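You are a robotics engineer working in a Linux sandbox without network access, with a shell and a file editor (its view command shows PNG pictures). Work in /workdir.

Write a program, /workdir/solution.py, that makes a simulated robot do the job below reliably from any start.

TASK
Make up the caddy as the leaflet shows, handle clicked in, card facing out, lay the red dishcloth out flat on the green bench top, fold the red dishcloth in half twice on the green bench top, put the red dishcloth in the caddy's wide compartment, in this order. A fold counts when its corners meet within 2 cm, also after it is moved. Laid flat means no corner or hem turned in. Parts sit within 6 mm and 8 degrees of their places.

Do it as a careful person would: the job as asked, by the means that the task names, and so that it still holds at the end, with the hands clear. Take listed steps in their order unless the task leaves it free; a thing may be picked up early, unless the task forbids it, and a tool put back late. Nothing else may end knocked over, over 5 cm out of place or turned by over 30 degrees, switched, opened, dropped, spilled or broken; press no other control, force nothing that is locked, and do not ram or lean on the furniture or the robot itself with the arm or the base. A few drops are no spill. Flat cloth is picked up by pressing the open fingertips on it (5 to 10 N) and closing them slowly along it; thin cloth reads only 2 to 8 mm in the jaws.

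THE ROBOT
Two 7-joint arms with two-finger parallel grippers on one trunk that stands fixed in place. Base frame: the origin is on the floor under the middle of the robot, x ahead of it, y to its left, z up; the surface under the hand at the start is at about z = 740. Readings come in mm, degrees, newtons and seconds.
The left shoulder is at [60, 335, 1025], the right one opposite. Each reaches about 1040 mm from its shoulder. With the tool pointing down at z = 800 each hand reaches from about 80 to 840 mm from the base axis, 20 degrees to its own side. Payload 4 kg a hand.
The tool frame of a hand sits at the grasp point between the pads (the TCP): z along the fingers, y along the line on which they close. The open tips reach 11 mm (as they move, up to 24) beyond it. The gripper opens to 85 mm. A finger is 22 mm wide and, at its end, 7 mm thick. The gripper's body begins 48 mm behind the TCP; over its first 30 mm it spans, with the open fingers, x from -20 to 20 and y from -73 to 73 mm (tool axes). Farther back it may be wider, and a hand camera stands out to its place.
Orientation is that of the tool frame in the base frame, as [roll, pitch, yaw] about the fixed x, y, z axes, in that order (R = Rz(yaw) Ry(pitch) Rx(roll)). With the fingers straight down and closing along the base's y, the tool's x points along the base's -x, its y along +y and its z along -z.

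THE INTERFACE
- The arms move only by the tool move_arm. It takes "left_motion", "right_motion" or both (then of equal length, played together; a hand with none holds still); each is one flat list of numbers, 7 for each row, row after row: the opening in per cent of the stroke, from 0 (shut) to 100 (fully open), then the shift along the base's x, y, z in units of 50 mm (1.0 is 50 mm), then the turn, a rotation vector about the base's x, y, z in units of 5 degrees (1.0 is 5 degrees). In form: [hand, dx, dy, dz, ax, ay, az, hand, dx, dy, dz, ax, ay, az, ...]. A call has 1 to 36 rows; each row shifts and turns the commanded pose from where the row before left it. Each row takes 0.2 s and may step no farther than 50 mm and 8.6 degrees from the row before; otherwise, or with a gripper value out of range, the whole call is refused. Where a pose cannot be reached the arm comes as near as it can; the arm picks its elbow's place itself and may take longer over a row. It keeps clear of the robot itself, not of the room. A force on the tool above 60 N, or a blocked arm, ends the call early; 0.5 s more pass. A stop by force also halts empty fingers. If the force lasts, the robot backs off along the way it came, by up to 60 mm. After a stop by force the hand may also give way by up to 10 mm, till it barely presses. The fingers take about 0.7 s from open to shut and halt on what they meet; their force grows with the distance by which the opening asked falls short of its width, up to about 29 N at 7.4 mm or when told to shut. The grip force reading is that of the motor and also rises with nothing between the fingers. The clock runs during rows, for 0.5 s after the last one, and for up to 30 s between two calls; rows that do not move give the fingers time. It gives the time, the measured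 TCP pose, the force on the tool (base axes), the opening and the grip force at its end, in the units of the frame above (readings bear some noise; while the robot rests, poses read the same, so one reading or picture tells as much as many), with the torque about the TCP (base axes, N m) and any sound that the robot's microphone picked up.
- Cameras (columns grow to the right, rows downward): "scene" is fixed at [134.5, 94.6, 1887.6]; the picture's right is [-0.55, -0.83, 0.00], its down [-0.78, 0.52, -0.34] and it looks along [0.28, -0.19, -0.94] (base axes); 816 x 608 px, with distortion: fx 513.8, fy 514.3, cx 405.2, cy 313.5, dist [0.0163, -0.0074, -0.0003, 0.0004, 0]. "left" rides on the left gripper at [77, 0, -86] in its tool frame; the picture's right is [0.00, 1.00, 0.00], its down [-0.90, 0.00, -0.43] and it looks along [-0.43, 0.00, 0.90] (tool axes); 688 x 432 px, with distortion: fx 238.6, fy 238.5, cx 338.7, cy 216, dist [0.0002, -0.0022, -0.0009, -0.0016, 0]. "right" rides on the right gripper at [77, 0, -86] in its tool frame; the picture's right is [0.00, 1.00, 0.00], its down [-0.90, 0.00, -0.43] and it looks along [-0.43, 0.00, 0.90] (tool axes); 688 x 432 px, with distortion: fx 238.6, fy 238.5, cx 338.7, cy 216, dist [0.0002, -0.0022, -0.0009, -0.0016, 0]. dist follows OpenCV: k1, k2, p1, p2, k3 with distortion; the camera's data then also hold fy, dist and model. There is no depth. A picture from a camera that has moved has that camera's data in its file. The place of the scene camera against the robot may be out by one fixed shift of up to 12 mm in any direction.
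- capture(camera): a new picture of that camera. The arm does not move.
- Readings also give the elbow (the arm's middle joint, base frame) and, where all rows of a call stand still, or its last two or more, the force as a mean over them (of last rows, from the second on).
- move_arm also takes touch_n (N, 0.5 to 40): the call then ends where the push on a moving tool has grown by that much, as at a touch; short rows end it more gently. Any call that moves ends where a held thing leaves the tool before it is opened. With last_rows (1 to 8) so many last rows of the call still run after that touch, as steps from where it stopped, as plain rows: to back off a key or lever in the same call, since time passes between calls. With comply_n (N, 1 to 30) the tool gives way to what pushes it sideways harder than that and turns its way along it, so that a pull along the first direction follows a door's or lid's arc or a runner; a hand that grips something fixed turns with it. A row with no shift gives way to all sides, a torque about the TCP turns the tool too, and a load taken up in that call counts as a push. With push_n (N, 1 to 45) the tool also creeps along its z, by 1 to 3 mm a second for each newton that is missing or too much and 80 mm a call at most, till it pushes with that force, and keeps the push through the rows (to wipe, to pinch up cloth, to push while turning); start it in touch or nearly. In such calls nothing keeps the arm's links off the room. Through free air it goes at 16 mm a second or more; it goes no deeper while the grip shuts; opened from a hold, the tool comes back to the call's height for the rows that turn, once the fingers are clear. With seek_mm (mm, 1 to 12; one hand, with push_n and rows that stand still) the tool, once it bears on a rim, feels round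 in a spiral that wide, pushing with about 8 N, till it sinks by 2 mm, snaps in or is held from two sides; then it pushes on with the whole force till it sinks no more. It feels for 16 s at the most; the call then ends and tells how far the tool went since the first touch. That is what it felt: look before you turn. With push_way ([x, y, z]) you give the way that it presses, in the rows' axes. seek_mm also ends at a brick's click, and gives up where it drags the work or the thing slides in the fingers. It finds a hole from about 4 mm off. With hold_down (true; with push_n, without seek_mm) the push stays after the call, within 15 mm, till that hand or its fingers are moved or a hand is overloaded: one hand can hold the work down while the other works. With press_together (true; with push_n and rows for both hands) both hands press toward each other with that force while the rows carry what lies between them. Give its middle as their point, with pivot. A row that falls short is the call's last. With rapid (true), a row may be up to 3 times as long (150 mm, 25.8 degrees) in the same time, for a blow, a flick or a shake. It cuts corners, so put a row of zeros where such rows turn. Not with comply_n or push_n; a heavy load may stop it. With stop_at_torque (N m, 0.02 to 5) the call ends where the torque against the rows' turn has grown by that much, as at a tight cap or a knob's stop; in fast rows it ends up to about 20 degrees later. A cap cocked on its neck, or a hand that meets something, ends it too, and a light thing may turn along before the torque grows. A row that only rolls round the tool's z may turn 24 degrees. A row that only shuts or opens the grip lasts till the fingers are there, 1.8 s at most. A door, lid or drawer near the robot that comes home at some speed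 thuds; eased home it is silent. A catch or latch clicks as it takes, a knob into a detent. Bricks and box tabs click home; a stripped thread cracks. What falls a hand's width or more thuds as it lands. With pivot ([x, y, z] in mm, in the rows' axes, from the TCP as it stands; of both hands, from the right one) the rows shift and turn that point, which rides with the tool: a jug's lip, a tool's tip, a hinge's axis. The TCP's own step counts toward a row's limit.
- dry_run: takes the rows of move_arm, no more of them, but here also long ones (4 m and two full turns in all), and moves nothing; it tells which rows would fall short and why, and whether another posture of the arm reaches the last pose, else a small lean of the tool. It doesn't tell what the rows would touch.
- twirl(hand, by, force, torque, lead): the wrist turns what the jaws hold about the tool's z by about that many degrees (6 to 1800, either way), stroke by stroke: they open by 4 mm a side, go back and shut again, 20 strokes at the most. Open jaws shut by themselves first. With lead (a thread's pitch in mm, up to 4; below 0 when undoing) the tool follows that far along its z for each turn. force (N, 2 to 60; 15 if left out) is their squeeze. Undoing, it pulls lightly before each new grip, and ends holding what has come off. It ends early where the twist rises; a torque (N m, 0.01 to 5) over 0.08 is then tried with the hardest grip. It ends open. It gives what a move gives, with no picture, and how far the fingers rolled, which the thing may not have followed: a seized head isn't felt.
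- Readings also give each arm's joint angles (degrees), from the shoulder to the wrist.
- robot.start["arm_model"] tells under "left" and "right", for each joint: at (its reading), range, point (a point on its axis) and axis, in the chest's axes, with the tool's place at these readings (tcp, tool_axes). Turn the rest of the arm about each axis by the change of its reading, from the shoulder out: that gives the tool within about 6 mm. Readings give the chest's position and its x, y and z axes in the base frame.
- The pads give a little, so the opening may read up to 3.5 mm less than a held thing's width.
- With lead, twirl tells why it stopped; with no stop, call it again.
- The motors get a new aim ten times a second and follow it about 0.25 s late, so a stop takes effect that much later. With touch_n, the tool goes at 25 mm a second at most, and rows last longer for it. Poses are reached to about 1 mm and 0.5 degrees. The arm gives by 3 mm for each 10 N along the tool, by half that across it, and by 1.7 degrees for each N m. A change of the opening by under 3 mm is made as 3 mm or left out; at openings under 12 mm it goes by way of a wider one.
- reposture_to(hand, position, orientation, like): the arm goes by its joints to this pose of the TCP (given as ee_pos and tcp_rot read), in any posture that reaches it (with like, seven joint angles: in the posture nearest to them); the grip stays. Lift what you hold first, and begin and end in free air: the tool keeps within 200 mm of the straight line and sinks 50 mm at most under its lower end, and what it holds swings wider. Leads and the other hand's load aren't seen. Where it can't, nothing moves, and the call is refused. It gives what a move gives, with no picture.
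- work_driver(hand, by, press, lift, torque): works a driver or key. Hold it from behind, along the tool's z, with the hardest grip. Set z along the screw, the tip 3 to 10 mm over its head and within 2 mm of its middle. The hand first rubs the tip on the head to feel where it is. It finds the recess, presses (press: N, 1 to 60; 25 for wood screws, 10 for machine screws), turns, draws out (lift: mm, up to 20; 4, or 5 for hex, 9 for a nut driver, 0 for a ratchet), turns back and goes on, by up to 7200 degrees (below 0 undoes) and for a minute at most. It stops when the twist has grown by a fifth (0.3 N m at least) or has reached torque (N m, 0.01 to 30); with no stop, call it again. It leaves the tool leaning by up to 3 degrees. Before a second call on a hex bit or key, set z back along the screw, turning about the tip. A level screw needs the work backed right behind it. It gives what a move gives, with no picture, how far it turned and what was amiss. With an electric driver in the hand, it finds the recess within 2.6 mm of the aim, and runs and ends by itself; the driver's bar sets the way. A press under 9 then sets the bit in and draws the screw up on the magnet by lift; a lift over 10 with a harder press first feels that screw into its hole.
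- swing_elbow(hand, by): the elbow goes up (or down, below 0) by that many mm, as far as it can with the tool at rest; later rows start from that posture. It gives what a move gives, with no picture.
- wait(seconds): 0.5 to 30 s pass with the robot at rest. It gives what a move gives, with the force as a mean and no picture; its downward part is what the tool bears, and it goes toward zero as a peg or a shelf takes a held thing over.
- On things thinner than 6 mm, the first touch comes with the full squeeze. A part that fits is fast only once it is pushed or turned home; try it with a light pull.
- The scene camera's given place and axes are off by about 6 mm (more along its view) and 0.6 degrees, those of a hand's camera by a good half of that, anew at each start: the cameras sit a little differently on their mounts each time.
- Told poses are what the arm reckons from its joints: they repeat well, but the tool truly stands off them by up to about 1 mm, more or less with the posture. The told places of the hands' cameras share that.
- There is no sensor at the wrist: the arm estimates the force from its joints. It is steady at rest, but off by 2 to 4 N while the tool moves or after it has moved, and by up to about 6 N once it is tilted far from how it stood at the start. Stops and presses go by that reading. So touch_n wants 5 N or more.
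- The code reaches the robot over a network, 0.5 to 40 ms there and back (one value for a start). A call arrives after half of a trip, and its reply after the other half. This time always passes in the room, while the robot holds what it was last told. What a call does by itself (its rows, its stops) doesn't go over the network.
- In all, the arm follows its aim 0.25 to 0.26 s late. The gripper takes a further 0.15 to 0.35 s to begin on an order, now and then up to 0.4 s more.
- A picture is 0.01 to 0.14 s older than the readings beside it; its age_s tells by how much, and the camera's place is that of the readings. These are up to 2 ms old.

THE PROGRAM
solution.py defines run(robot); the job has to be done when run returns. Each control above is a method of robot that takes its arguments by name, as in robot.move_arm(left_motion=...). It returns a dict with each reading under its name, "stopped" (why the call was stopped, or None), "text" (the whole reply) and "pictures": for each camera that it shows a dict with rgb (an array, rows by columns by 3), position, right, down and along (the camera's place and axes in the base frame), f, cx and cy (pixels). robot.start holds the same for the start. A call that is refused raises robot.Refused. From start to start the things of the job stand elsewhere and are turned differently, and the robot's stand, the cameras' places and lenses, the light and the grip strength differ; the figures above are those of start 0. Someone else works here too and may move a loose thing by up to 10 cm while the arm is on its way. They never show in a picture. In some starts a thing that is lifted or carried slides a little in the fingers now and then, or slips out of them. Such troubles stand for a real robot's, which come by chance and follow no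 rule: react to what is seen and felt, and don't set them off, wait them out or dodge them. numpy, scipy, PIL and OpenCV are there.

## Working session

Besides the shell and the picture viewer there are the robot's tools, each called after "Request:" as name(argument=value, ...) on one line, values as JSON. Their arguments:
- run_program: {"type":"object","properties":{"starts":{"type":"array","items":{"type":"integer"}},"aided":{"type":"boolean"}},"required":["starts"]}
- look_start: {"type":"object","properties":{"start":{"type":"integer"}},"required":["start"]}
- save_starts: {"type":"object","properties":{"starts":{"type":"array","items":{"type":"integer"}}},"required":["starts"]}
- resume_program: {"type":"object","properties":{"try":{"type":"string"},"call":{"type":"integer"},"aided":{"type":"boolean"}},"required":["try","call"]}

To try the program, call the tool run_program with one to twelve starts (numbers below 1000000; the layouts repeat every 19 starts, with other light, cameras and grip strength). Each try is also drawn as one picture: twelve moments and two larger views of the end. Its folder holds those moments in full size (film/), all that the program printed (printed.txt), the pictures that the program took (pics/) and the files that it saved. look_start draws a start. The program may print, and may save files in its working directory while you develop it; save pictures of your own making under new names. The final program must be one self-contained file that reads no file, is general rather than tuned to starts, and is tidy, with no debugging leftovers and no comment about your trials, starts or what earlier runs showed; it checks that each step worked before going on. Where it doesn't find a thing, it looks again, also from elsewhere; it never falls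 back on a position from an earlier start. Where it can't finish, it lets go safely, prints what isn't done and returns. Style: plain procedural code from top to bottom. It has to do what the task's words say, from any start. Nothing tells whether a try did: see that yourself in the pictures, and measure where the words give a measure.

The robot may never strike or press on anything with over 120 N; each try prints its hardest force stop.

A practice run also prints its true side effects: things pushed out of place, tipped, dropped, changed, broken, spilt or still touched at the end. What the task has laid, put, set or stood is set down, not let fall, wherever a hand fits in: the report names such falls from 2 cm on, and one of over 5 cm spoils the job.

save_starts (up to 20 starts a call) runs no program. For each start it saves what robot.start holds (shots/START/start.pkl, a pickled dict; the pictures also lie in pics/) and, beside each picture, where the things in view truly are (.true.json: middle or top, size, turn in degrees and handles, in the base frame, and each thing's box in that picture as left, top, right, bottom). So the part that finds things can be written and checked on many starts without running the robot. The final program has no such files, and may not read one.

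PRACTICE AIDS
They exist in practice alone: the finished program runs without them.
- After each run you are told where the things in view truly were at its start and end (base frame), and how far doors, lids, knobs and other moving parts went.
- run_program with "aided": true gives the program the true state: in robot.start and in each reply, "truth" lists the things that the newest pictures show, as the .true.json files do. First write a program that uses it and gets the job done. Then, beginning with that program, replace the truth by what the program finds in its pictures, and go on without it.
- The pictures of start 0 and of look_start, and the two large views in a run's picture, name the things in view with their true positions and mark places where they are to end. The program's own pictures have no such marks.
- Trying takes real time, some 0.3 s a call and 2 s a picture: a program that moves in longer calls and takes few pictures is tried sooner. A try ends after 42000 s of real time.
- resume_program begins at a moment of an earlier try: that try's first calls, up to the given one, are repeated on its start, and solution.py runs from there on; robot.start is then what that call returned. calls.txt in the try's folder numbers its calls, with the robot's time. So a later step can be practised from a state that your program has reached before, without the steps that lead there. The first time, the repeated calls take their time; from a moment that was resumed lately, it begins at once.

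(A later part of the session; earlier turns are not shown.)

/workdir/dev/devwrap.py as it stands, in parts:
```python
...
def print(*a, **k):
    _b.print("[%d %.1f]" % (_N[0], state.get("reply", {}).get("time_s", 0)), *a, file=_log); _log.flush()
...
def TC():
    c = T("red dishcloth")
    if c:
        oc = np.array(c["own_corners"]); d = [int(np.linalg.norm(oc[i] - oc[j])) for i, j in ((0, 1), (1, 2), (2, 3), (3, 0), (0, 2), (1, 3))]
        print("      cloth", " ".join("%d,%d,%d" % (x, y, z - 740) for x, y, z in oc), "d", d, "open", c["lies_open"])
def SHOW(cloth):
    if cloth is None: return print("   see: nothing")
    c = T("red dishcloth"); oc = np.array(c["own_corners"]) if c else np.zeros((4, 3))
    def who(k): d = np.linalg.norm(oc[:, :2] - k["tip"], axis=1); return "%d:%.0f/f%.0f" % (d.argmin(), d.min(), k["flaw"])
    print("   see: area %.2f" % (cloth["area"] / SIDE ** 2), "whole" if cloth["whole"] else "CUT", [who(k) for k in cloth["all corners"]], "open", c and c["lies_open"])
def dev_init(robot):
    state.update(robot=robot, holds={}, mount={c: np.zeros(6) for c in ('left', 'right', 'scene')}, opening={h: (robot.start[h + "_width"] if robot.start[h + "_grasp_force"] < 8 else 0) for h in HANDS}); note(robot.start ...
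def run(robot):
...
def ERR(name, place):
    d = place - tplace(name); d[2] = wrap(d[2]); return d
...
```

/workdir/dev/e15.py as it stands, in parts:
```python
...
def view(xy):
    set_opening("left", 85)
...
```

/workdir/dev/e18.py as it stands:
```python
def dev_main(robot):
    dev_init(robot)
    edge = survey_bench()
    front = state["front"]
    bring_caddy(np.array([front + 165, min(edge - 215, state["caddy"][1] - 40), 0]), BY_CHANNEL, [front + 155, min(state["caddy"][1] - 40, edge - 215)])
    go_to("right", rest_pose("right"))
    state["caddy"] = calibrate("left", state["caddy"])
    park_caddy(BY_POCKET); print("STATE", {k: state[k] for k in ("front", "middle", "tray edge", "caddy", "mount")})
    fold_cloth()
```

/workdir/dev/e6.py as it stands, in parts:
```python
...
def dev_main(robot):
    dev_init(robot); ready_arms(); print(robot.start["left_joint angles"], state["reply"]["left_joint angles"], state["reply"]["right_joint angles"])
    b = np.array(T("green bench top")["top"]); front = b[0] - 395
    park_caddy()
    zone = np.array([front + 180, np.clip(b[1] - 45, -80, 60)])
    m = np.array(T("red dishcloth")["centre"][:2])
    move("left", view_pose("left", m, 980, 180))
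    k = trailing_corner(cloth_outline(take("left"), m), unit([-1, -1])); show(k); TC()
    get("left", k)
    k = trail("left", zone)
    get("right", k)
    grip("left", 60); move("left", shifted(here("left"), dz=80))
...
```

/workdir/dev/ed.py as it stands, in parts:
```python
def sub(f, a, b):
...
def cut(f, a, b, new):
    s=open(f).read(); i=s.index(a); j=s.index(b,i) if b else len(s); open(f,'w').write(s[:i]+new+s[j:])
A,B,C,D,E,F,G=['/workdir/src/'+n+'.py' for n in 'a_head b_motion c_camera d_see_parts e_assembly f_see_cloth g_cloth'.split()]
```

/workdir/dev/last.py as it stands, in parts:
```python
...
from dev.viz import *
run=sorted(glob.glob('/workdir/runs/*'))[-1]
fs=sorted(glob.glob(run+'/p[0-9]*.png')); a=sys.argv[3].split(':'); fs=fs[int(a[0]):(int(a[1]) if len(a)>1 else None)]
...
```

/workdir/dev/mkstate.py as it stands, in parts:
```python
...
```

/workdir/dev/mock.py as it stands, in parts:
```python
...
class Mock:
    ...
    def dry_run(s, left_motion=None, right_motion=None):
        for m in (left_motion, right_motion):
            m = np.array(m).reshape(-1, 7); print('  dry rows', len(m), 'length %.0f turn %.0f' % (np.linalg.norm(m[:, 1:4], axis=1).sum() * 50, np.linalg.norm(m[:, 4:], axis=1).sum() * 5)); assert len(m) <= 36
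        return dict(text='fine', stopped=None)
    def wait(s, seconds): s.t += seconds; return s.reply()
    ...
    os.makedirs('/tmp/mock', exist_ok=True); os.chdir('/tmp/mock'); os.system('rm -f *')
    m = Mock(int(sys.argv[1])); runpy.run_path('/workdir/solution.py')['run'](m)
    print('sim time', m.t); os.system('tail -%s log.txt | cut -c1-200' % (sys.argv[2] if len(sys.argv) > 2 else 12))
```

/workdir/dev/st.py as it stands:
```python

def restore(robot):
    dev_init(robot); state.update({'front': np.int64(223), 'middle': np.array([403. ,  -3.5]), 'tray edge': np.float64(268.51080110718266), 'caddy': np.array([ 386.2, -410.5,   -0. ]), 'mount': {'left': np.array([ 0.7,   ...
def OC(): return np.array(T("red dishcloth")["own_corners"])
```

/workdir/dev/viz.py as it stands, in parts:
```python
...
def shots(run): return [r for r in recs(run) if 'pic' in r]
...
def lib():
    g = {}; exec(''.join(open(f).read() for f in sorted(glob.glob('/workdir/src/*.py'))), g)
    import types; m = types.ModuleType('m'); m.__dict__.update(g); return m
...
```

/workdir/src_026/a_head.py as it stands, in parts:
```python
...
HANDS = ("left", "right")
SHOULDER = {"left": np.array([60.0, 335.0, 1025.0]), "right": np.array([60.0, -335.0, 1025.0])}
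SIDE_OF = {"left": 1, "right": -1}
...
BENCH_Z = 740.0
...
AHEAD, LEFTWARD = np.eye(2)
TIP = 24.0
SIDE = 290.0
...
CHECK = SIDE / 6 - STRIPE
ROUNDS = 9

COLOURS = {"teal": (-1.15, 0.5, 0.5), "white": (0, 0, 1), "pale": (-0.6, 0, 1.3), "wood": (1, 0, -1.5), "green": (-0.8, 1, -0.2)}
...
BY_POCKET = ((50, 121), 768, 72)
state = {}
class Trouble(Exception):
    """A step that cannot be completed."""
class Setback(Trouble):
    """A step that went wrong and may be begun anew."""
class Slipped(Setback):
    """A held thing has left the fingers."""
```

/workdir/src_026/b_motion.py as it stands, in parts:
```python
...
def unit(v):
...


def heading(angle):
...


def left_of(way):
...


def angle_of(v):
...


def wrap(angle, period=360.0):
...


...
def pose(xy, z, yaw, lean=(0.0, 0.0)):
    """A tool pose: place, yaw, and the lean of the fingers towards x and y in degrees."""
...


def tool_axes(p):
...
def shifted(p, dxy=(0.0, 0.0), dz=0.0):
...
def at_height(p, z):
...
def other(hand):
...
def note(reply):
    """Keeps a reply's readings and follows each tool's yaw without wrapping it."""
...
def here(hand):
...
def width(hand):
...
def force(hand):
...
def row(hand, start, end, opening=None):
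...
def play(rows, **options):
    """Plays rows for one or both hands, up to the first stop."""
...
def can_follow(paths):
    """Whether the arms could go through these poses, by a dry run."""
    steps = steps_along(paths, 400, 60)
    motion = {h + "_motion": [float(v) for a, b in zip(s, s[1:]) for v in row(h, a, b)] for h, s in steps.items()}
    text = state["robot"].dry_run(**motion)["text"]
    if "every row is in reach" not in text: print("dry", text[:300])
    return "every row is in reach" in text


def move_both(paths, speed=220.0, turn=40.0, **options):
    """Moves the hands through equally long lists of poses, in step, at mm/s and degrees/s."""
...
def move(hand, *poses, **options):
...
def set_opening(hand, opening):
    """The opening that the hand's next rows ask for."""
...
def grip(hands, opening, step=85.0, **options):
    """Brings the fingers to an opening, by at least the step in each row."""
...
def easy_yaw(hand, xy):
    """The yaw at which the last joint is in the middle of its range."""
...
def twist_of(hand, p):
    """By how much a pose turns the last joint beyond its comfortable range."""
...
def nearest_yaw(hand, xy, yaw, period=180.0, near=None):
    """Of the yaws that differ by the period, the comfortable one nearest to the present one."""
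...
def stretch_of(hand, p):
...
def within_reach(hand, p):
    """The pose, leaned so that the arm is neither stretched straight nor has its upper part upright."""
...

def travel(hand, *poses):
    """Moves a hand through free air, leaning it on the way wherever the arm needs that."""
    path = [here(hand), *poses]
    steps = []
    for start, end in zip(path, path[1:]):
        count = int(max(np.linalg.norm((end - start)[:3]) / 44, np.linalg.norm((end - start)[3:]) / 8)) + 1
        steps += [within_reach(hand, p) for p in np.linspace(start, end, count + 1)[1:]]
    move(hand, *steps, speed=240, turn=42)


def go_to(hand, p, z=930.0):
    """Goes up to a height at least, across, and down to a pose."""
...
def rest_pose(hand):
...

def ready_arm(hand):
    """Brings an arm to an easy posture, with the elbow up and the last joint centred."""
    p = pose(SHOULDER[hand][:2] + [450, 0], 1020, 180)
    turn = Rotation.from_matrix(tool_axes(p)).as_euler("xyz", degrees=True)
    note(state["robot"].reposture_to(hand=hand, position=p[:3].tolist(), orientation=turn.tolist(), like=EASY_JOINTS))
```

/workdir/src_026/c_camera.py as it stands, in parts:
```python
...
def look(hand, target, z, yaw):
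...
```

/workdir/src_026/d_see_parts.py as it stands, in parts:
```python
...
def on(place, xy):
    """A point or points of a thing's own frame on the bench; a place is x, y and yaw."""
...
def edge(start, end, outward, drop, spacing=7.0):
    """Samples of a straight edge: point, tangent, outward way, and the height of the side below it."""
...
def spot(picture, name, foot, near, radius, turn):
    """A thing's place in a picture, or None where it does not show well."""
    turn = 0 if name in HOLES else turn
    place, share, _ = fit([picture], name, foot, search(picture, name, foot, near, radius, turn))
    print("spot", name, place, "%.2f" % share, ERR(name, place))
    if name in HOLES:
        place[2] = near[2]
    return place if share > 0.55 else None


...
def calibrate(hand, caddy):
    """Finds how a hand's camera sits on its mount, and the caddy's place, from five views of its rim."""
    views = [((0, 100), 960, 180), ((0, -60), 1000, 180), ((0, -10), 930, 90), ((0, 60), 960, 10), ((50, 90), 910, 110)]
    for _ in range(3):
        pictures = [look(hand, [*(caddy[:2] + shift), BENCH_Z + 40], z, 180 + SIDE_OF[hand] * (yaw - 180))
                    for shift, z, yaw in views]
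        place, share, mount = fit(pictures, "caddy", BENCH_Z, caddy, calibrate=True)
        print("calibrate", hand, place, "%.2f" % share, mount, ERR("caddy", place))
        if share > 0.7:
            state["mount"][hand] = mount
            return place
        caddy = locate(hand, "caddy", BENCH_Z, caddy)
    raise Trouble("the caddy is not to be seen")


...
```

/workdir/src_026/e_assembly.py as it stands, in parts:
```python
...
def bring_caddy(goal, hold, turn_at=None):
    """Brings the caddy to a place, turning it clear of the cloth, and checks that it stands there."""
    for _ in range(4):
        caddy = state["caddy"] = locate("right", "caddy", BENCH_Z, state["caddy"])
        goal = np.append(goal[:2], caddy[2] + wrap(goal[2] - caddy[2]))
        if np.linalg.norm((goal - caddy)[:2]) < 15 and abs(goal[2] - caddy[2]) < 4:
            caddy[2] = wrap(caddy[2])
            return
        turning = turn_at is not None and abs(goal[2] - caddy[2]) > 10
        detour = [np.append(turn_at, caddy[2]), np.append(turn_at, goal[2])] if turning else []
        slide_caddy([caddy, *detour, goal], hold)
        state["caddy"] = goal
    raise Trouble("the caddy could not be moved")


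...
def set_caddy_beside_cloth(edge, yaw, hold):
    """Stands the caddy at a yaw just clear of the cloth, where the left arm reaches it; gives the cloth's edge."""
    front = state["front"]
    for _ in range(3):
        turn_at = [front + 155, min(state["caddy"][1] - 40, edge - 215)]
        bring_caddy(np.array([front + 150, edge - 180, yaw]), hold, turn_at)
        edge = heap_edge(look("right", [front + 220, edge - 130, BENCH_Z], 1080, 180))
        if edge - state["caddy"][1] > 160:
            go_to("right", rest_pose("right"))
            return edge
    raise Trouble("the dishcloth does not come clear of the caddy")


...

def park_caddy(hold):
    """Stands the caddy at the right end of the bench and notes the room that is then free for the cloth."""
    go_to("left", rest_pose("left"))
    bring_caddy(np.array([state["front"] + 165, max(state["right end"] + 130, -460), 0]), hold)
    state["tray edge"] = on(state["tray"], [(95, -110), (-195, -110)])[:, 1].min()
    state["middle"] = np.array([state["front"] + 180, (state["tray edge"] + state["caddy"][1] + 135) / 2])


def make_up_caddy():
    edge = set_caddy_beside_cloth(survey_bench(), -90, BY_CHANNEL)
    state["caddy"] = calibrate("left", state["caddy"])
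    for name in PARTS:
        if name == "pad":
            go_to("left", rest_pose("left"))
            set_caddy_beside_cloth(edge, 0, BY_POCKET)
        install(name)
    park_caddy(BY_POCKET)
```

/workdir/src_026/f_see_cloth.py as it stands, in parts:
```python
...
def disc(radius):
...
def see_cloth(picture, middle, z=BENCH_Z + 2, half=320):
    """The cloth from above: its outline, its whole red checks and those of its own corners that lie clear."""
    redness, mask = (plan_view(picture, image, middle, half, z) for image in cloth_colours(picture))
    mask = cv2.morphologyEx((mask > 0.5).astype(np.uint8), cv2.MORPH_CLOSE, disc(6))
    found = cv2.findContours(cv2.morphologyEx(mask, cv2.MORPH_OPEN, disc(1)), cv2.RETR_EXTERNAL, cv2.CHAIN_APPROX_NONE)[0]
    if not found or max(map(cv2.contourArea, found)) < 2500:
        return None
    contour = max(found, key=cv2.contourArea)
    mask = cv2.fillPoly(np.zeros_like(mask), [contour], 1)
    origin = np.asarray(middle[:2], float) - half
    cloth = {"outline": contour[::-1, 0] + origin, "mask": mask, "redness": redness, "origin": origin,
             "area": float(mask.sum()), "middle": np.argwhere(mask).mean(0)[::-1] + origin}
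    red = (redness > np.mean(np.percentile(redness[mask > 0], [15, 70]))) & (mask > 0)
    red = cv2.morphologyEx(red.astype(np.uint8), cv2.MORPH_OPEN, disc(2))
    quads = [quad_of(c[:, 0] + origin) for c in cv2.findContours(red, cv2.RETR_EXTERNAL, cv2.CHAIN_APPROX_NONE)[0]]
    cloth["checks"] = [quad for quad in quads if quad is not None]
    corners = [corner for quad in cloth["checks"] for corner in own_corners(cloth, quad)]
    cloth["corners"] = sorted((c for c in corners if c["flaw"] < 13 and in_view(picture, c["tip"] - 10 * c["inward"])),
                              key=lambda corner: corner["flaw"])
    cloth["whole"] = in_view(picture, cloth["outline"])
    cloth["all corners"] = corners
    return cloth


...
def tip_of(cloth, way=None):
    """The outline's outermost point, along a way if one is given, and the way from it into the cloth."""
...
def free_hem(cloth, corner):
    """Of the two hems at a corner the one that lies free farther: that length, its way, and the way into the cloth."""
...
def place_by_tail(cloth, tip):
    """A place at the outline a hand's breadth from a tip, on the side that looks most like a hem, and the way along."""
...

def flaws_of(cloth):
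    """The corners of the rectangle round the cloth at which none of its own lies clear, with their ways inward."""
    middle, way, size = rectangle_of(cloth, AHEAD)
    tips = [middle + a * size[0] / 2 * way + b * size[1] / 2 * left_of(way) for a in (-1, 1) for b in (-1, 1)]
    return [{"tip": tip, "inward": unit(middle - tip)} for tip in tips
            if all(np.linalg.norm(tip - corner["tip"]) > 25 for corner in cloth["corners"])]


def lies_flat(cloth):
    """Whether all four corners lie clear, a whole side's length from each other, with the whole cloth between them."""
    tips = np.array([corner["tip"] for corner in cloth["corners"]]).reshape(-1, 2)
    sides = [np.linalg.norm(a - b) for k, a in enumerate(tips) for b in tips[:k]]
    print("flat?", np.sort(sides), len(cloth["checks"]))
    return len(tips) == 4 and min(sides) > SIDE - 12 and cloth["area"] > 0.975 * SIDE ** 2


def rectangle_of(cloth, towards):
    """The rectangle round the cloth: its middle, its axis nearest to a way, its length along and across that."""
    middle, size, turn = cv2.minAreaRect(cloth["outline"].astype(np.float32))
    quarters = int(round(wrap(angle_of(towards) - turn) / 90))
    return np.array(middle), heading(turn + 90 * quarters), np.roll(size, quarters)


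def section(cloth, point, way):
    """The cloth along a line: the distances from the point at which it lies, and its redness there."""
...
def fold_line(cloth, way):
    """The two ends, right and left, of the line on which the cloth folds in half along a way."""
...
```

```bash
cd /workdir; cat > src/g_cloth.py <<'E'


# ---------------------------------------------------------------- handling the cloth

def view_cloth(hand="left", z=1045.0):
    """The cloth as a hand sees it from above; looks again where it is not wholly in the picture."""
    set_opening(hand, 85)
    rest(other(hand))
    for rise in (0, 20, 70, 70):
        cloth = see_cloth(look(hand, [*state["cloth"], BENCH_Z], z + rise, 180), state["cloth"])
        SHOW(cloth)  #D
        state["cloth"] = state["middle"] if cloth is None else (cloth["outline"].min(0) + cloth["outline"].max(0)) / 2
        if cloth is not None and (cloth["whole"] or rise == 70):
            return cloth
    raise Trouble("the dishcloth is not to be seen")


def slide_fingers(hands, opening, drift=None, **options):
    """Opens or shuts the fingers slowly; the hands drift by a level step or sway in their places."""
    count = max(1, int(abs(state["opening"][hands[0]] - opening) / 4))
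    plan = {}
    for hand in hands:
        sway = 0.75 * tool_axes(here(hand))[:2, 1]
        steps = [sway * (-1) ** i * (1 + (i > 0)) if drift is None else np.asarray(drift) / count for i in range(count)]
        plan[hand] = [row(hand, here(hand), shifted(here(hand), step), w)
                      for step, w in zip(steps, np.linspace(state["opening"][hand], opening, count + 1)[1:])]
        plan[hand] += [row(hand, here(hand), here(hand), opening)] * 2
        set_opening(hand, opening)
        state["holds"].pop(hand, None)
    play(plan, **options)


def touch_pose(hand, place, yaw, lean=(0.0, 0.0)):
    """The pose that sets both fingertips on a place; far off, the tool leans, but only across its closing line."""
    p = pose(place, BENCH_Z + TIP, yaw, lean)
    way = heading(yaw) * np.sign(heading(yaw) @ (p[:2] - SHOULDER[hand][:2]))
    for _ in range(22):
        if stretch_of(hand, p) > 705:
            p[4:] += way
    return shifted(p, -18 * tool_axes(p)[:2, 2])


def approach(spots):
    """Paths that bring hands to just over their poses, from their own sides, and an idle hand out of the way."""
    paths = {}
    for hand in HANDS:
        up = within_reach(hand, at_height(here(hand), max(here(hand)[2], 930)))
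        if hand in spots:
            p = spots[hand]
            aside = shifted(at_height(p, 950), 110 * SIDE_OF[hand] * LEFTWARD)
            paths[hand] = [up, within_reach(hand, aside), within_reach(hand, at_height(p, 870)), shifted(p, dz=24)]
        elif hand not in state["holds"]:
            paths[hand] = [up] + [rest_pose(hand)] * 3
    return paths


def pinch(spots, opening=42.0, press=7.0, drift=None):
    """Presses the open fingertips on the cloth, closes them along it and lifts a little; a hand that misses tries again."""
    for hand in spots:
        set_opening(hand, opening)
    if not can_follow(approach(spots)):
        raise Setback("the arms do not reach that part of the dishcloth")
    move_both(approach(spots))
    for extra in (0, 1, 2):
        wide = opening + 6 * extra
        if extra:
            grip(list(spots), wide)
        move_both({h: [shifted(p, dz=4 - (wide - 42) / 4.5)] for h, p in spots.items()}, speed=25, touch_n=10)
        play({h: [row(h, here(h), here(h))] * 3 for h in spots}, push_n=press + extra)
        slide_fingers(list(spots), 0, drift, push_n=press + extra)
        print("pinch", [(h, here(h), width(h)) for h in spots]); TC()  #D
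        move_both({h: [shifted(here(h), dz=22)] for h in spots}, speed=60)
        print("   lifted", [width(h) for h in spots])  #D
        state["holds"].update({h: 0.5 for h in spots if width(h) > 1.6})
        spots = {h: p for h, p in spots.items() if h not in state["holds"]}
        if not spots:
            return
    raise Slipped("the fingers get no hold of the dishcloth")


def release(hands, opening=32.0):
    """Opens the fingers just over the bench so that the pinched lip falls forward, and lifts them clear."""
    for hand in hands:
        set_opening(hand, opening)
        state["holds"].pop(hand, None)
    move_both({h: [shifted(here(h), d * AHEAD, d - 2) for d in (2, 4, 6)] for h in hands}, speed=12)
    move_both({h: [shifted(here(h), 5 * AHEAD, 50), within_reach(h, at_height(shifted(here(h), 5 * AHEAD), 930))]
               for h in hands}, speed=150)


def spread(way):
    """Undoes both pinches on the bench: the rear fingers hold the cloth while the front ones draw the ridge flat."""
    play({h: [row(h, here(h), here(h))] * 7 for h in HANDS}, push_n=8)
    slide_fingers(HANDS, 50, 25 * way, push_n=9)
    move_both({h: [shifted(here(h), 18 * way)] for h in HANDS}, speed=30, push_n=6)
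    move_both({h: [shifted(here(h), dz=100)] for h in HANDS}, speed=150)


def put_cloth_down():
    """Lowers whatever the hands still hold of the cloth onto the free part of the bench, and lets go."""
    holding = [hand for hand in HANDS if hand in state["holds"]]
    state["holds"].clear()
    for hand in HANDS:
        if hand not in holding:
            set_opening(hand, 60)
            withdraw(hand)
    if holding:
        middle = np.mean([here(hand)[:2] for hand in holding], 0)
        shift = state["middle"] + [50, 0] - middle
        over = {h: at_height(shifted(here(h), shift), max(here(h)[2], 900)) for h in holding}
        move_both({h: [within_reach(h, p), within_reach(h, at_height(p, 790))] for h, p in over.items()})
        release(holding, 50)
        state["cloth"] = state["middle"]


# ---------------------------------------------------------------- carrying the cloth in both hands

def toe_in(span, yaws):
    """How far the fingers of two hands lean together when close; most where a camera lies between them."""
    return 0 if span >= 180 else 5 if span >= 150 or yaws["left"] - yaws["right"] > 90 else 11


def abreast(middle, span, z, yaws, lean=0.0, line=LEFTWARD):
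    """Poses of both hands a span apart along a line, with their fingers leaning ahead."""
    return {hand: within_reach(hand, pose(middle + side * span / 2 * line, z, yaws[hand],
                                          lean * AHEAD - side * toe_in(span, yaws) * line))
            for hand, side in SIDE_OF.items()}


def as_paths(stations):
    return {hand: [station[hand] for station in stations] for hand in HANDS}


def hand_span():
    return np.linalg.norm((here("left") - here("right"))[:2])


def lane():
    """How far to the left the cloth is laid down."""
    return np.clip(0, state["middle"][1] - 70, state["middle"][1] + 70)


def lifting(holds, yaws, top):
    """The stations on which two hands lift the cloth and turn to stand abreast over the middle of the lane."""
    middle, line = (holds["left"] + holds["right"])[:2] / 2, (holds["left"] - holds["right"])[:2]
    return [abreast(middle + share * ([state["middle"][0], lane()] - middle), np.linalg.norm(line), 860 + share * (top - 860),
                    {hand: holds[hand][3] + share * (yaws[hand] - holds[hand][3]) for hand in HANDS},
                    line=heading(angle_of(line) + share * wrap(90 - angle_of(line))))
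            for share in np.linspace(0, 1, 4)]


def laying(path, span, yaws):
    """The stations along a path, each of whose points is a way behind the front edge, y, a height and a lean."""
    return [abreast(np.array([state["front"] + x, y]), span, z, yaws, lean) for x, y, z, lean in path]


def drawing_in(length, y, end):
    """The path on which doubled cloth is drawn in over the bench's front edge, so that no hem lands on its tip."""
    return [(-32, y, 795 + length, 0), (-32, y, 722 + length, 0), (25, y, 690 + length, 0), (135, y, 786, -5), (end, y, 773, -10)]


def spreading_out(way, top, end=272):
    """The path on which cloth is laid down by its hem; going ahead, it is drawn in over the bench's front edge."""
    if way[0] > 0:
        path = (-32, top, 0), (-32, 955, 0), (70, 872, 5), (200, 810, 15), (end - 10, 803, 20), (end, 790, 20), (end, 767, 0)
    else:
        path = (355, 1008, 0), (295, 975, 0), (98, 805, -20), (88, 790, -20), (88, 767, 0)
    return [(x, lane(), z, lean) for x, z, lean in path]


def plan_carry(places, turns, path, lean=0.0):
    """The poses at which to pinch two places and the yaws at which to lay them down along a path, if the arms can."""
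    line = places["left"] - places["right"]
    span = np.linalg.norm(line)
    for left_yaw, right_yaw in ((270, 90), (270, 270), (90, 90), (90, 270))[:3 + (span > 225)]:
        yaws, spots = {"left": left_yaw, "right": right_yaw}, {}
        for hand, side in SIDE_OF.items():
            wanted, easy = yaws[hand] + turns[hand], easy_yaw(hand, places[hand])
            yaw = np.clip(wanted, easy - 158, easy + 158)
            if abs(yaw - wanted) < 15:
                toe = side * toe_in(span, yaws) * unit(line)
                spots[hand] = touch_pose(hand, places[hand], yaw, lean * left_of(-unit(line)) - toe)
        if len(spots) == 2:
            coming, going = approach(spots), as_paths(lifting(spots, yaws, path[0][2]) + laying(path, span, yaws))
            if can_follow({hand: coming[hand] + going[hand] for hand in HANDS}):
                return spots, yaws
    return None


def plan_across(right, left, insets, path, lean=0.0):
    """The plan for carrying the cloth by a line across it, pinched so far in from the line's ends."""
    along = unit(left - right)
    places = {"right": right + insets[0] * along, "left": left - insets[1] * along}
    return plan_carry(places, dict.fromkeys(HANDS, wrap(angle_of(along) - 90)), path, lean)


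def carry(yaws, path, longest=0.0):
    """Lets the cloth hang from both hands, draws it taut up to a longest span, and lays it down along a path."""
    top = path[0][2]
    move_both(as_paths(lifting({hand: here(hand) for hand in HANDS}, yaws, top)), speed=180)
    span = longest or hand_span() - 2
    if longest > hand_span() + 12:
        taut = abreast(np.array([state["middle"][0], lane()]), longest, top, yaws)
        if move_both(as_paths([taut]), speed=25, touch_n=7)["stopped"]:
            span = hand_span() - 8
        print("stretch", longest, hand_span(), force("left"), force("right"))  #D
    stations = laying(path, span, yaws)
    move_both(as_paths(stations[:1]), speed=180)
    print("hangs", [(here(h), width(h)) for h in HANDS]); TC()  #D
    move_both(as_paths(stations[1:]), speed=140)
    print("laid", [(here(h), width(h)) for h in HANDS]); TC()  #D


# ---------------------------------------------------------------- laying the cloth out

def lay_by_hem(cloth, last_way):
    """Takes the best hem, other than the one held last, near both its ends and lays the cloth out; gives the way."""
    choices = [(hem["worth"] + 25 * way[0] - 10 * (hem["into"] @ way) + 60 * min(0, hem["into"] @ last_way), hem, way)
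               for hem in hems_of(cloth) for way in (AHEAD, -AHEAD) if hem["into"] @ way < 0.45]
    for worth, hem, way in sorted(choices, key=lambda choice: -choice[0]):
        print("hem", [(p["place"], p["corner"]) for p in hem["pinches"]], "len %d worth %d" % (hem["length"], worth), way)  #D
        pinches = dict(zip(HANDS, hem["pinches"][::-int(way[0])]))
        path = spreading_out(way, 1020 if hem["length"] > SIDE - 45 else 1080)
        plan = plan_carry({hand: pinches[hand]["place"] for hand in HANDS},
                          {hand: wrap(angle_of(pinches[hand]["into"]) - angle_of(-way)) for hand in HANDS}, path)
        if plan:
            pinch(plan[0])
            carry(plan[1], path, hem["length"] + 2)
            spread(way)
            return way
    return None


def trail(cloth, corner):
    """Lets the cloth hang by a corner and draws it to one side, so that its lowest corner trails; gives the hand."""
    hand = "left" if corner["tip"][1] > 0 else "right"
    way = SIDE_OF[hand] * LEFTWARD
    _, along, into = free_hem(cloth, corner) if "ways" in corner else (0, corner["inward"], np.zeros(2))
    place = corner["tip"] + 39 * along + 15 * into
    turn = angle_of(-way) - angle_of(corner["inward"])
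    start, end = state["middle"] - 160 * way, state["middle"] + 215 * way
    yaw, last = min(((y, y + turn + k) for y in angle_of(along) + 90 + np.arange(-540, 541, 180) for k in (-360, 0, 360)),
                    key=lambda yaws: abs(yaws[1] - yaws[0]) + abs(yaws[1] - 180 - 90 * SIDE_OF[hand]) / 2 + 100 * sum(
                        twist_of(hand, pose(xy, 0, y)) for xy, y in ((place, yaws[0]), (start, yaws[1]), (end, yaws[1]))))
    print("trail", hand, place, yaw, last)  #D
    pinch({hand: touch_pose(hand, place, yaw)})
    travel(hand, shifted(here(hand), dz=200), pose(start, 1165, last))
    TC()  #D
    travel(hand, pose(state["middle"] + 80 * way, 960, last), pose(end, 860, last), speed=180)
    return hand


def open_out(cloth, corner):
    """Trails the cloth from one hand, takes it near its tail with the other, and lays it down stretched between them."""
    hand = trail(cloth, corner)
    free, way = other(hand), SIDE_OF[hand] * LEFTWARD
    set_opening(free, 85)
    tail = state["middle"] - 60 * way
    cloth = see_cloth(look(free, [*tail, BENCH_Z], 970, 180), tail)
    SHOW(cloth)  #D
    if cloth is None:
        raise Slipped("the dishcloth is not where it was drawn to")
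    held = here(hand)[:3] + TIP * tool_axes(here(hand))[:, 2]
    beside = [c for c in cloth["corners"] if 235 < np.linalg.norm(held - [*c["tip"], BENCH_Z]) < SIDE and free_hem(cloth, c)[0] > 60]
    if beside:
        _, along, into = free_hem(cloth, beside[0])
        place = beside[0]["tip"] + 39 * along + 15 * into
    else:
        place, along = place_by_tail(cloth, tip_of(cloth, -way)["tip"])
    print("second", len(beside), place, along, np.linalg.norm(held - [*place, BENCH_Z]))  #D
    pinch({free: touch_pose(free, place, nearest_yaw(free, place, angle_of(along) + 90, near=180 + 90 * SIDE_OF[free]))})
    turn = wrap(90 - angle_of(here("left") - here("right")))
    yaws = {h: np.clip(here(h)[3] + turn, 180 - 55 * side - 150, 180 - 55 * side + 150) for h, side in SIDE_OF.items()}
    carry(yaws, spreading_out(AHEAD, 1100, 295), min(np.linalg.norm(held - [*place, BENCH_Z]) + 10, 320))
    release(HANDS, 50)


def turn_over(cloth):
    """Lays the cloth on its other face, with a deep flap on top that falls open when it is next lifted."""
    middle, way, size = rectangle_of(cloth, AHEAD)
    line = middle - (size[0] / 2 - 95) * way
    ticks = section(cloth, line, left_of(way))[0]
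    path = drawing_in(170, lane(), 260)
    plan = plan_across(line + ticks[0] * left_of(way), line + ticks[-1] * left_of(way), (16, 16), path)
    if plan:
        print("turn over")  #D
        pinch(plan[0])
        carry(plan[1], path)
        release(HANDS)


def lay_out_flat():
    """Works on the cloth until it is seen to lie flat; gives that view."""
    way, best, stale = np.zeros(2), 0.0, 0
    for _ in range(ROUNDS):
        cloth = view_cloth()
        if lies_flat(cloth):
            return cloth
        share = cloth["area"] / SIDE ** 2
        best, stale = (share, 0) if share > best + 0.03 else (best, stale + 1)
        try:
            if stale > 3 and share > 0.85:
                way, best = AHEAD, 0.0
                turn_over(cloth)
            else:
                stuck = stale > 2 and share <= 0.85
                way = None if stuck else lay_by_hem(cloth, way)
            if way is None:
                way, best = AHEAD, 0.0 if stuck else best
                corners = cloth["corners"] + [tip_of(cloth)]
                open_out(cloth, corners[stale % len(corners)])
            state["cloth"] = np.array([state["middle"][0] + 10, lane()])
        except Setback as setback:
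            print("SETBACK", setback)  #D
            way = np.zeros(2)
            put_cloth_down()
    raise Trouble("the dishcloth does not come to lie flat")


# ---------------------------------------------------------------- folding and stowing

def check_folded(cloth, length, breadth):
    """Makes sure that the cloth is a rectangle of this size, with no layer jutting out and no corner turned in."""
    size = rectangle_of(cloth, AHEAD)[2]
    print("FOLDED", size, cloth["area"] / (length * breadth)); TC()  #D
    if size[0] > length + 18 or size[1] > breadth + 20 or cloth["area"] < 0.93 * length * breadth:
        raise Setback("the dishcloth's corners do not meet")
    return cloth


def fold(plan, path, **pinching):
    """Picks the cloth up by its middle line and lays it down doubled, with the fold ahead; gives the view of it."""
    if not plan:
        raise Setback("the arms do not reach the dishcloth's middle line")
    pinch(plan[0], **pinching)
    carry(plan[1], path)
    release(HANDS)
    state["cloth"] = np.array([state["front"] + path[-1][0] - 45, path[-1][1]])
    return view_cloth(z=1000)


def fold_first(cloth):
    path = drawing_in(117, lane(), max(190, 470 - state["front"]))
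    plan = plan_across(*fold_line(cloth, AHEAD), (16, 16), path)
    return check_folded(fold(plan, path), SIDE / 2, SIDE)


def fold_second(cloth):
    """Pinches wide, so that the lower layer comes up between the pads as well."""
    path = drawing_in(105, 60, max(190, 450 - state["front"]))
    near, far = fold_line(cloth, -LEFTWARD)
    plan = plan_across(near, far, (27, 14), path) or plan_across(far, near, (14, 27), path)
    return check_folded(fold(plan, path, opening=72, press=6), SIDE / 2, SIDE / 2)


def stow(cloth):
    """Draws the caddy up to the folded cloth, takes the cloth by its fold and draws it in over the caddy's rim."""
    rest("left")
    bring_caddy(np.array([state["front"] + 165, cloth["outline"][:, 1].min() - 200, 180]), BY_POCKET, state["caddy"][:2])
    cloth = check_folded(view_cloth(z=1000), SIDE / 2, SIDE / 2)
    middle, way, _ = rectangle_of(cloth, AHEAD)
    lip = middle + (section(cloth, middle, way)[0][-1] - 10) * way
    ticks = section(cloth, lip - 20 * way, left_of(way))[0]
    x, y = on(state["caddy"], (155, 0)) - [state["front"], 0]
    path = [(x - 35, lane(), 925, 0), (x - 35, y, 925, 0), (x - 35, y, 868, 0), (x + 15, y, 832, 0), (x + 65, y, 787, 0), (x + 135, y, 778, 0)]
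    plan = plan_across(lip + ticks[0] * left_of(way), lip + ticks[-1] * left_of(way), (20, 20), path, -8)
    if not plan:
        raise Setback("the arms do not reach the dishcloth's fold")
    pinch(plan[0], opening=54, press=5, drift=-19 * way)
    carry(plan[1], path)
    release(HANDS)
    state["cloth"] = on(state["caddy"], (60, 0))
    cloth = check_folded(view_cloth("right", 980), SIDE / 2, SIDE / 2)
    if np.abs(cloth["outline"] - on(state["caddy"], (50, 0))).max() > 112:
        raise Setback("the dishcloth does not lie within the wide compartment")


def clear_caddy():
    """Takes the cloth out of the caddy, if it lies there, and stands the caddy aside."""
    cloth = view_cloth("right")
    middle = on(state["caddy"], (60, 0))
    places = np.argwhere(cv2.erode(cloth["mask"], disc(25)))[:, ::-1] + cloth["origin"]
    distances = np.linalg.norm(places - middle, axis=1)
    if np.any(distances < 55):
        pinch({"right": shifted(touch_pose("right", places[distances.argmin()], 180), dz=10)})
        travel("right", at_height(here("right"), 1170))
        put_cloth_down()
    park_caddy()


def fold_and_stow_cloth():
    """Lays the cloth out, folds it twice and stows it; where a step goes wrong, begins anew with laying it out."""
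    stowing = False
    for _ in range(5):
        try:
            if stowing:
                clear_caddy()
            stowing = False
            state["step"] = 1
            cloth = lay_out_flat()
            print("FLAT"); TC()  #D
            state["step"] = 2
            cloth = fold_second(fold_first(cloth))
            state["step"], stowing = 3, True
            return stow(cloth)
        except Setback as setback:
            print("SETBACK", setback)  #D
            put_cloth_down()
    raise Trouble("the dishcloth does not stay folded")


# ---------------------------------------------------------------- the job

def let_go_safely():
    """Sets down whatever is held and takes the hands clear, as far as the arms allow."""
    try:
        if state["step"] == 0 and "left" in state["holds"]:
            move("left", at_height(here("left"), BENCH_Z + TIP), speed=25, touch_n=6)
            grip("left", 85)
        put_cloth_down()
    except (Trouble, state["robot"].Refused):
        grip(HANDS, 85)


def run(robot):
    state.clear()
    state.update(robot=robot, step=0, holds={}, mount={hand: np.zeros(6) for hand in HANDS},
                 opening={hand: 85.0 for hand in HANDS})
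    note(robot.start)
    try:
        make_up_caddy()
        fold_and_stow_cloth()
        print("Done: the caddy is made up and the folded dishcloth lies in its wide compartment.")
    except (Trouble, robot.Refused) as trouble:
        let_go_safely()
        print(f"Stopped, as {trouble}. Not done: {'; '.join(STEPS[state['step']:])}.")
E
cat dev/ed.py; python - <<'E'
import sys; sys.path.insert(0,'/workdir')
from dev.ed import *
sub(A,'ROUNDS = 9\n','''ROUNDS = 16
STEPS = ("making up the caddy", "laying the dishcloth out flat", "folding it twice", "putting it in the caddy")
''')
sub(B,'''    if "every row is in reach" not in text: print("dry", text[:300])
''','''    if "every row is in reach" not in text: print("dry", text[:300])  #D
''')
sub(B,'''def travel(hand, *poses):''','''def travel(hand, *poses, speed=240.0):''')
sub(B,'''int(max(np.linalg.norm((end - start)[:3]) / 44, np''','''int(max(np.linalg.norm((end - start)[:3]) / (speed / 5 - 4), np''')
sub(B,'''move(hand, *steps, speed=240, turn=42)''','''move(hand, *steps, speed=speed, turn=42)''')
sub(B,'''def ready_arm(hand):''','''def rest(hand):
    """Takes a hand out to its own side, unless it is there."""
    if np.linalg.norm((here(hand) - rest_pose(hand))[:3]) > 20:
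        go_to(hand, rest_pose(hand))


def withdraw(hand):
    """Takes an empty hand to its rest from wherever it has stopped, by its joints if it must."""
    try:
        travel(hand, shifted(here(hand), dz=60), at_height(shifted(here(hand), 90 * SIDE_OF[hand] * LEFTWARD), max(here(hand)[2], 950)))
        rest(hand)
    except Setback:
        ready_arm(hand)


def ready_arm(hand):''')
sub(D,'''ERR(name, place))
''','''ERR(name, place))  #D
''')
sub(D,'''ERR("caddy", place))
''','''ERR("caddy", place))  #D
''')
sub(F,'''    cloth["all corners"] = corners
''','''    cloth["all corners"] = corners  #D
''')
cut(F,'def flaws_of(cloth):','def rectangle_of','''def lies_flat(cloth):
    """Whether all checks show whole and all four corners lie clear, a side's length from each other."""
    tips = np.array([corner["tip"] for corner in cloth["corners"]]).reshape(-1, 2)
    sides = [np.linalg.norm(a - b) for k, a in enumerate(tips) for b in tips[:k]]
    errors = [np.abs(np.linalg.norm(quad - np.roll(quad, 1, 0), axis=1) - CHECK).max() for quad in cloth["checks"]]
    print("flat?", np.sort(sides), len(errors), max(errors, default=0)); TC()  #D
    return len(tips) == 4 and min(sides) > SIDE - 14 and len(errors) == 36 and max(errors) < 9


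''')
import re
s=open(E).read()
s=re.sub(r'(?m)^( +print\(.*\))$',r'\1  #D',s)
s=s.replace('go_to("left", rest_pose("left"))','rest("left")').replace('go_to("right", rest_pose("right"))','rest("right")')
s=s.replace('def park_caddy(hold):','def park_caddy():').replace('-460), 0]), hold)','-460), 0]), BY_POCKET)').replace('park_caddy(BY_POCKET)','park_caddy()')
s=s.replace('caddy[2] + wrap(goal[2] - caddy[2]))','caddy[2] + wrap(goal[2] - caddy[2] + 10) - 10)')
open(E,'w').write(s)
E
grep -n "print(" src/*.py | grep -v "#D"
```

```text
def sub(f, a, b):
    s=open(f).read(); assert s.count(a)==1, (f,a,s.count(a)); open(f,'w').write(s.replace(a,b))
def cut(f, a, b, new):
    s=open(f).read(); i=s.index(a); j=s.index(b,i) if b else len(s); open(f,'w').write(s[:i]+new+s[j:])
A,B,C,D,E,F,G=['/workdir/src/'+n+'.py' for n in 'a_head b_motion c_camera d_see_parts e_assembly f_see_cloth g_cloth'.split()]
src/g_cloth.py:433:        print("Done: the caddy is made up and the folded dishcloth lies in its wide compartment.")
src/g_cloth.py:436:        print(f"Stopped, as {trouble}. Not done: {'; '.join(STEPS[state['step']:])}.")
```

```bash
cd /workdir; cat > dev/build.py <<'E'
import sys, glob, re
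src = ''.join(open(f).read() for f in sorted(glob.glob('/workdir/src/*.py')))
if len(sys.argv) > 1:
    src = src.replace('def run(robot):', 'def real_run(robot):') + open('/workdir/dev/devwrap.py').read() + open('/workdir/dev/common.py').read() + ''.join(open(a).read() for a in sys.argv[1:])
else:
    src = re.sub(r'(?m)^.*  #D\n', '', src).replace('except Setback as setback:', 'except Setback:')
compile(src, 'solution.py', 'exec')
open('/workdir/solution.py', 'w').write(src)
E
sed -i 's/state.update(robot=robot, holds={}, mount/state.update(robot=robot, step=0, holds={}, mount/' dev/devwrap.py
sed -i 's/park_caddy(BY_POCKET)/park_caddy()/; s/fold_cloth()/fold_and_stow_cloth()/' dev/e18.py
sed -i "s/return dict(text='fine', stopped=None)/return dict(text='every row is in reach', stopped=None)/" dev/mock.py
cat > dev/e28m.py <<'E'
import sys; sys.path.insert(0, '/workdir')
import dev.viz as V
def saved(run, n):
    r = next(r for r in V.shots('/workdir/runs/' + run) if r['n'] == n)
    return see_cloth(V.pic(r), np.array(V.tr(r, 'red dishcloth')['centre'][:2]))
def dev_main(robot):
    global view_cloth, check_folded, bring_caddy
    restore(robot); state["front"] = 225
    for h in HANDS: ready_arm(h)
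    flat, quarter = saved('026_start12', 95), saved('036_start6', 17)
    view_cloth = lambda *a, **k: quarter
    check_folded = lambda c, *a: c
    def bring_caddy(goal, *a): state["caddy"] = goal
    print(lies_flat(flat))
    lay_by_hem(flat, AHEAD); lay_by_hem(flat, -AHEAD); turn_over(flat); fold_first(flat); fold_second(quarter)
    try: stow(quarter)
    except Setback as e: print(e)
    state["holds"]["left"] = 0.5; put_cloth_down()
    open_out(flat, flat["corners"][0])
E
python dev/mkstate.py 026_10 94; cat dev/st.py; python dev/build.py dev/st.py dev/e28m.py; python dev/mock.py 10 80 2>&1 | grep -v "cloth .*open" | cut -c1-170 | tail -70
```

```text
def restore(robot):
    dev_init(robot); state.update({'front': np.int64(270), 'middle': np.array([450. ,   1.9]), 'tray edge': np.float64(272.3143795059675), 'caddy': np.array([ 433.7, -403.5,   -0. ]), 'mount': {'left': np.array([ 0.3, -0.6, -3.7, -0. ,  0.1,  0. ]), 'right': np.array([-1. , -1.9, -3. , -0.3, -0.2, -0.1]), 'scene': np.array([0., 0., 0., 0., 0., 0.])}}); state["cloth"] = np.array([425.0, -4.0])
def OC(): return np.array(T("red dishcloth")["own_corners"])
[49 86.3]    lifted [2.5, 2.5]
[51 89.9] hangs [(array([193., 131., 912., 270.,  -5.,  -0.]), 2.5), (array([ 193., -131.,  912.,   90.,   -5.,    0.]), 2.5)]
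[52 93.2] laid [(array([470., 131., 773., 270., -10.,  -0.]), 2.5), (array([ 470., -131.,  773.,   90.,  -10.,   -0.]), 2.5)]
[60 108.0] pinch [('left', array([491.1,  45. , 765. , 174.7, -11. ,   1. ]), 2.5), ('right', array([383.7,  54.9, 765. , 174.7,  11. ,  -1. ]), 2.5)]
[61 108.9]    lifted [2.5, 2.5]
[63 115.1] hangs [(array([193. , 112.9, 900. , 270. ,  -8. , -11. ]), 2.5), (array([193. ,   7.1, 900. , 270. ,   0. ,  11. ]), 2.5)]
[64 118.4] laid [(array([450. , 112.9, 773. , 270. , -10. , -11. ]), 2.5), (array([450. ,   7.1, 773. , 270. , -10. ,  11. ]), 2.5)]
[73 137.3] pinch [('left', array([477.4, 117.5, 765.3, 269.1,  -8.1,  -4.9]), 2.5), ('right', array([475.6,   5.4, 765.3,  89.1,  -7.9,   5.1]), 2.5)]
[74 138.2]    lifted [2.5, 2.5]
[76 141.8] hangs [(array([200. ,  55.1, 925. , 270. ,   0. ,  -5. ]), 2.5), (array([200. , -55.1, 925. ,  90. ,  -0. ,   5. ]), 2.5)]
[77 146.3] laid [(array([ 370. , -160.9,  778. ,  270. ,    0. ,   -5. ]), 2.5), (array([ 370. , -271.1,  778. ,   90. ,    0. ,    5. ]), 2.5)]
[79 149.5] the dishcloth does not lie within the wide compartment
[84 159.0] trail left [520.8 146.4] 180.42529312414268 226.69595689627522
[89 168.6] pinch [('left', array([520.8, 147.2, 768. , 180.4,   0. ,  -0. ]), 2.5)]
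[90 169.5]    lifted [2.5]
[94 179.6]    see: area 0.70 CUT [] open 0.3
[94 179.6] second 0 [514.8 -79. ] [ 1.  -0.2] 317.72764764398744
[94 179.6] Traceback (most recent call last):
  File "/workdir/solution.py", line 1484, in run
    try: dev_main(_Proxy(robot))
         ~~~~~~~~^^^^^^^^^^^^^^^
  File "/workdir/solution.py", line 1524, in dev_main
    open_out(flat, flat["corners"][0])
    ~~~~~~~~^^^^^^^^^^^^^^^^^^^^^^^^^^
  File "/workdir/solution.py", line 1275, in open_out
    pinch({free: touch_pose(free, place, nearest_yaw(free, place, angle_of(along) + 90, near=180 + 90 * SIDE_OF[free]))})
    ~~~~~^^^^^^^^^^^^^^^^^^^^^^^^^^^^^^^^^^^^^^^^^^^^^^^^^^^^^^^^^^^^^^^^^^^^^^^^^^^^^^^^^^^^^^^^^^^^^^^^^^^^^^^^^^^^^^^^
  File "/workdir/solution.py", line 1065, in pinch
    if not can_follow(approach(spots)):
           ~~~~~~~~~~^^^^^^^^^^^^^^^^^
  File "/workdir/solution.py", line 174, in can_follow
    text = state["robot"].dry_run(**motion)["text"]
           ~~~~~~~~~~~~~~~~~~~~~~^^^^^^^^^^
  File "/workdir/solution.py", line 1455, in call
    out = f(**kw); _N[0] += 1
  File "/workdir/dev/mock.py", line 43, in dry_run
    m = np.array(m).reshape(-1, 7); print('  dry rows', len(m), 'length %.0f turn %.0f' % (np.linalg.norm(m[:, 1:4], axis=1).sum() * 50, np.linalg.norm(m[:, 4:], axis=1).
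ValueError: cannot reshape array of size 1 into shape (7)

  dry rows 15 length 1579 turn 177
  dry rows 15 length 1560 turn 192
  dry rows 4 length 524 turn 2
  dry rows 4 length 520 turn 18
  dry rows 17 length 1380 turn 86
  dry rows 17 length 1312 turn 264
  dry rows 6 length 438 turn 1
  dry rows 6 length 369 turn 178
  dry rows 13 length 1425 turn 48
  dry rows 13 length 1392 turn 43
  dry rows 4 length 537 turn 6
  dry rows 4 length 505 turn 0
  dry rows 13 length 1181 turn 31
  dry rows 13 length 1125 turn 31
  dry rows 4 length 400 turn 10
  dry rows 4 length 349 turn 10
  dry rows 14 length 994 turn 214
  dry rows 14 length 1157 turn 192
  dry rows 5 length 250 turn 95
  dry rows 5 length 343 turn 87
  dry rows 17 length 1434 turn 70
  dry rows 17 length 1231 turn 232
  dry rows 7 length 539 turn 61
  dry rows 7 length 337 turn 181
  dry rows 5 length 474 turn 90
  dry rows 5 length 0 turn 0
EXC kdir/dev/mock.py", line 43, in dry_run
    m = np.array(m).reshape(-1, 7); print('  dry rows', len(m), 'length %.0f turn %.0f' % (np.linalg.norm(m[:, 1:4], axis=1).sum() * 50, np.linalg.norm(m[:, 4:], axis=1).
ValueError: cannot reshape array of size 1 into shape (7)

sim time 179.6
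```

```bash
cd /workdir; sed -i "s/        for m in (left_motion, right_motion):\$/        for m in [m for m in (left_motion, right_motion) if m]:/" dev/mock.py; python dev/mock.py 10 3 2>&1 | tail -4 | cut -c1-200; cat > dev/e28.py <<'E'
def dev_main(robot):
    restore(robot)
    fold_and_stow_cloth(); print("DONE"); TC()
ROUNDS = 5
E
python dev/build.py dev/st.py dev/e28.py
```

```text
  dry rows 5 length 474 turn 90
  dry rows 5 length 0 turn 0
  dry rows 5 length 381 turn 99
sim time 204.7
```

Request:
resume_program(try="026_start10", call=94, aided=true)

```text
start 10: the program ran to its end; ended at 383 s after 81 calls; force stops 0; side effects: none; picture: runs/037_start10/film.png
truly, at the start (base frame, mm): teal caddy middle [525.0, -181.0, 760.0], turned -88.0 degrees; white caddy insert middle [493.0, 390.0, 771.0], turned -6.0 degrees; dish gel bottle middle [401.0, 473.0, 810.0], turned -96.0 degrees; scouring powder tub middle [393.0, 401.0, 796.0], turned -96.0 degrees; pot brush middle [385.0, 329.0, 790.0], turned -96.0 degrees; combo price card middle [332.0, 458.0, 773.0], turned -96.0 degrees; green scouring pad middle [319.0, 347.0, 771.0], turned -96.0 degrees; teal caddy handle middle [557.0, 384.0, 811.0], turned -6.0 degrees; red dishcloth middle [491.0, 35.0, 760.0], its own corners [[448.0, 84.0, 741.0], [418.0, -29.0, 769.0], [491.0, -79.0, 772.0], [585.0, 81.0, 741.0]], 30% lying open; green bench top top [670.0, 65.0, 740.0], turned 90.0 degrees; caddy's wide compartment top [515.0, -232.0, 744.0], turned -88.0 degrees; caddy parts tray middle [443.0, 396.0, 755.0], turned -96.0 degrees; caddy leaflet middle [845.0, 15.0, 873.0], turned -92.0 degrees; yellow t-shirt middle [798.0, 459.0, 772.0], its own corners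 (two of the hem, then the upper outer ends) [[719.0, 455.0, 741.0], [791.0, 463.0, 741.0], [847.0, 361.0, 741.0], [743.0, 536.0, 741.0]], the middle of its top edge [882.0, 436.0, 745.0], 20% lying open
truly, at the end (base frame, mm): teal caddy middle [435.0, -233.0, 760.0], turned -180.0 degrees; white caddy insert middle [493.0, 390.0, 771.0], turned -6.0 degrees; dish gel bottle middle [401.0, 473.0, 810.0], turned -96.0 degrees; scouring powder tub middle [393.0, 401.0, 796.0], turned -96.0 degrees; pot brush middle [385.0, 329.0, 790.0], turned -96.0 degrees; combo price card middle [332.0, 458.0, 773.0], turned -96.0 degrees; green scouring pad middle [319.0, 347.0, 771.0], turned -96.0 degrees; teal caddy handle middle [557.0, 384.0, 811.0], turned -6.0 degrees; red dishcloth middle [368.0, -223.0, 748.0], its own corners [[300.0, -287.0, 745.0], [300.0, -284.0, 747.0], [296.0, -298.0, 745.0], [298.0, -295.0, 747.0]], 26% lying open; green bench top top [670.0, 65.0, 740.0], turned 90.0 degrees; caddy's wide compartment top [385.0, -221.0, 744.0], turned -180.0 degrees; caddy parts tray middle [443.0, 396.0, 755.0], turned -96.0 degrees; yellow t-shirt middle [798.0, 459.0, 772.0], its own corners (two of the hem, then the upper outer ends) [[719.0, 455.0, 741.0], [791.0, 463.0, 741.0], [847.0, 361.0, 741.0], [743.0, 536.0, 741.0]], the middle of its top edge [882.0, 436.0, 745.0], 20% lying open
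```

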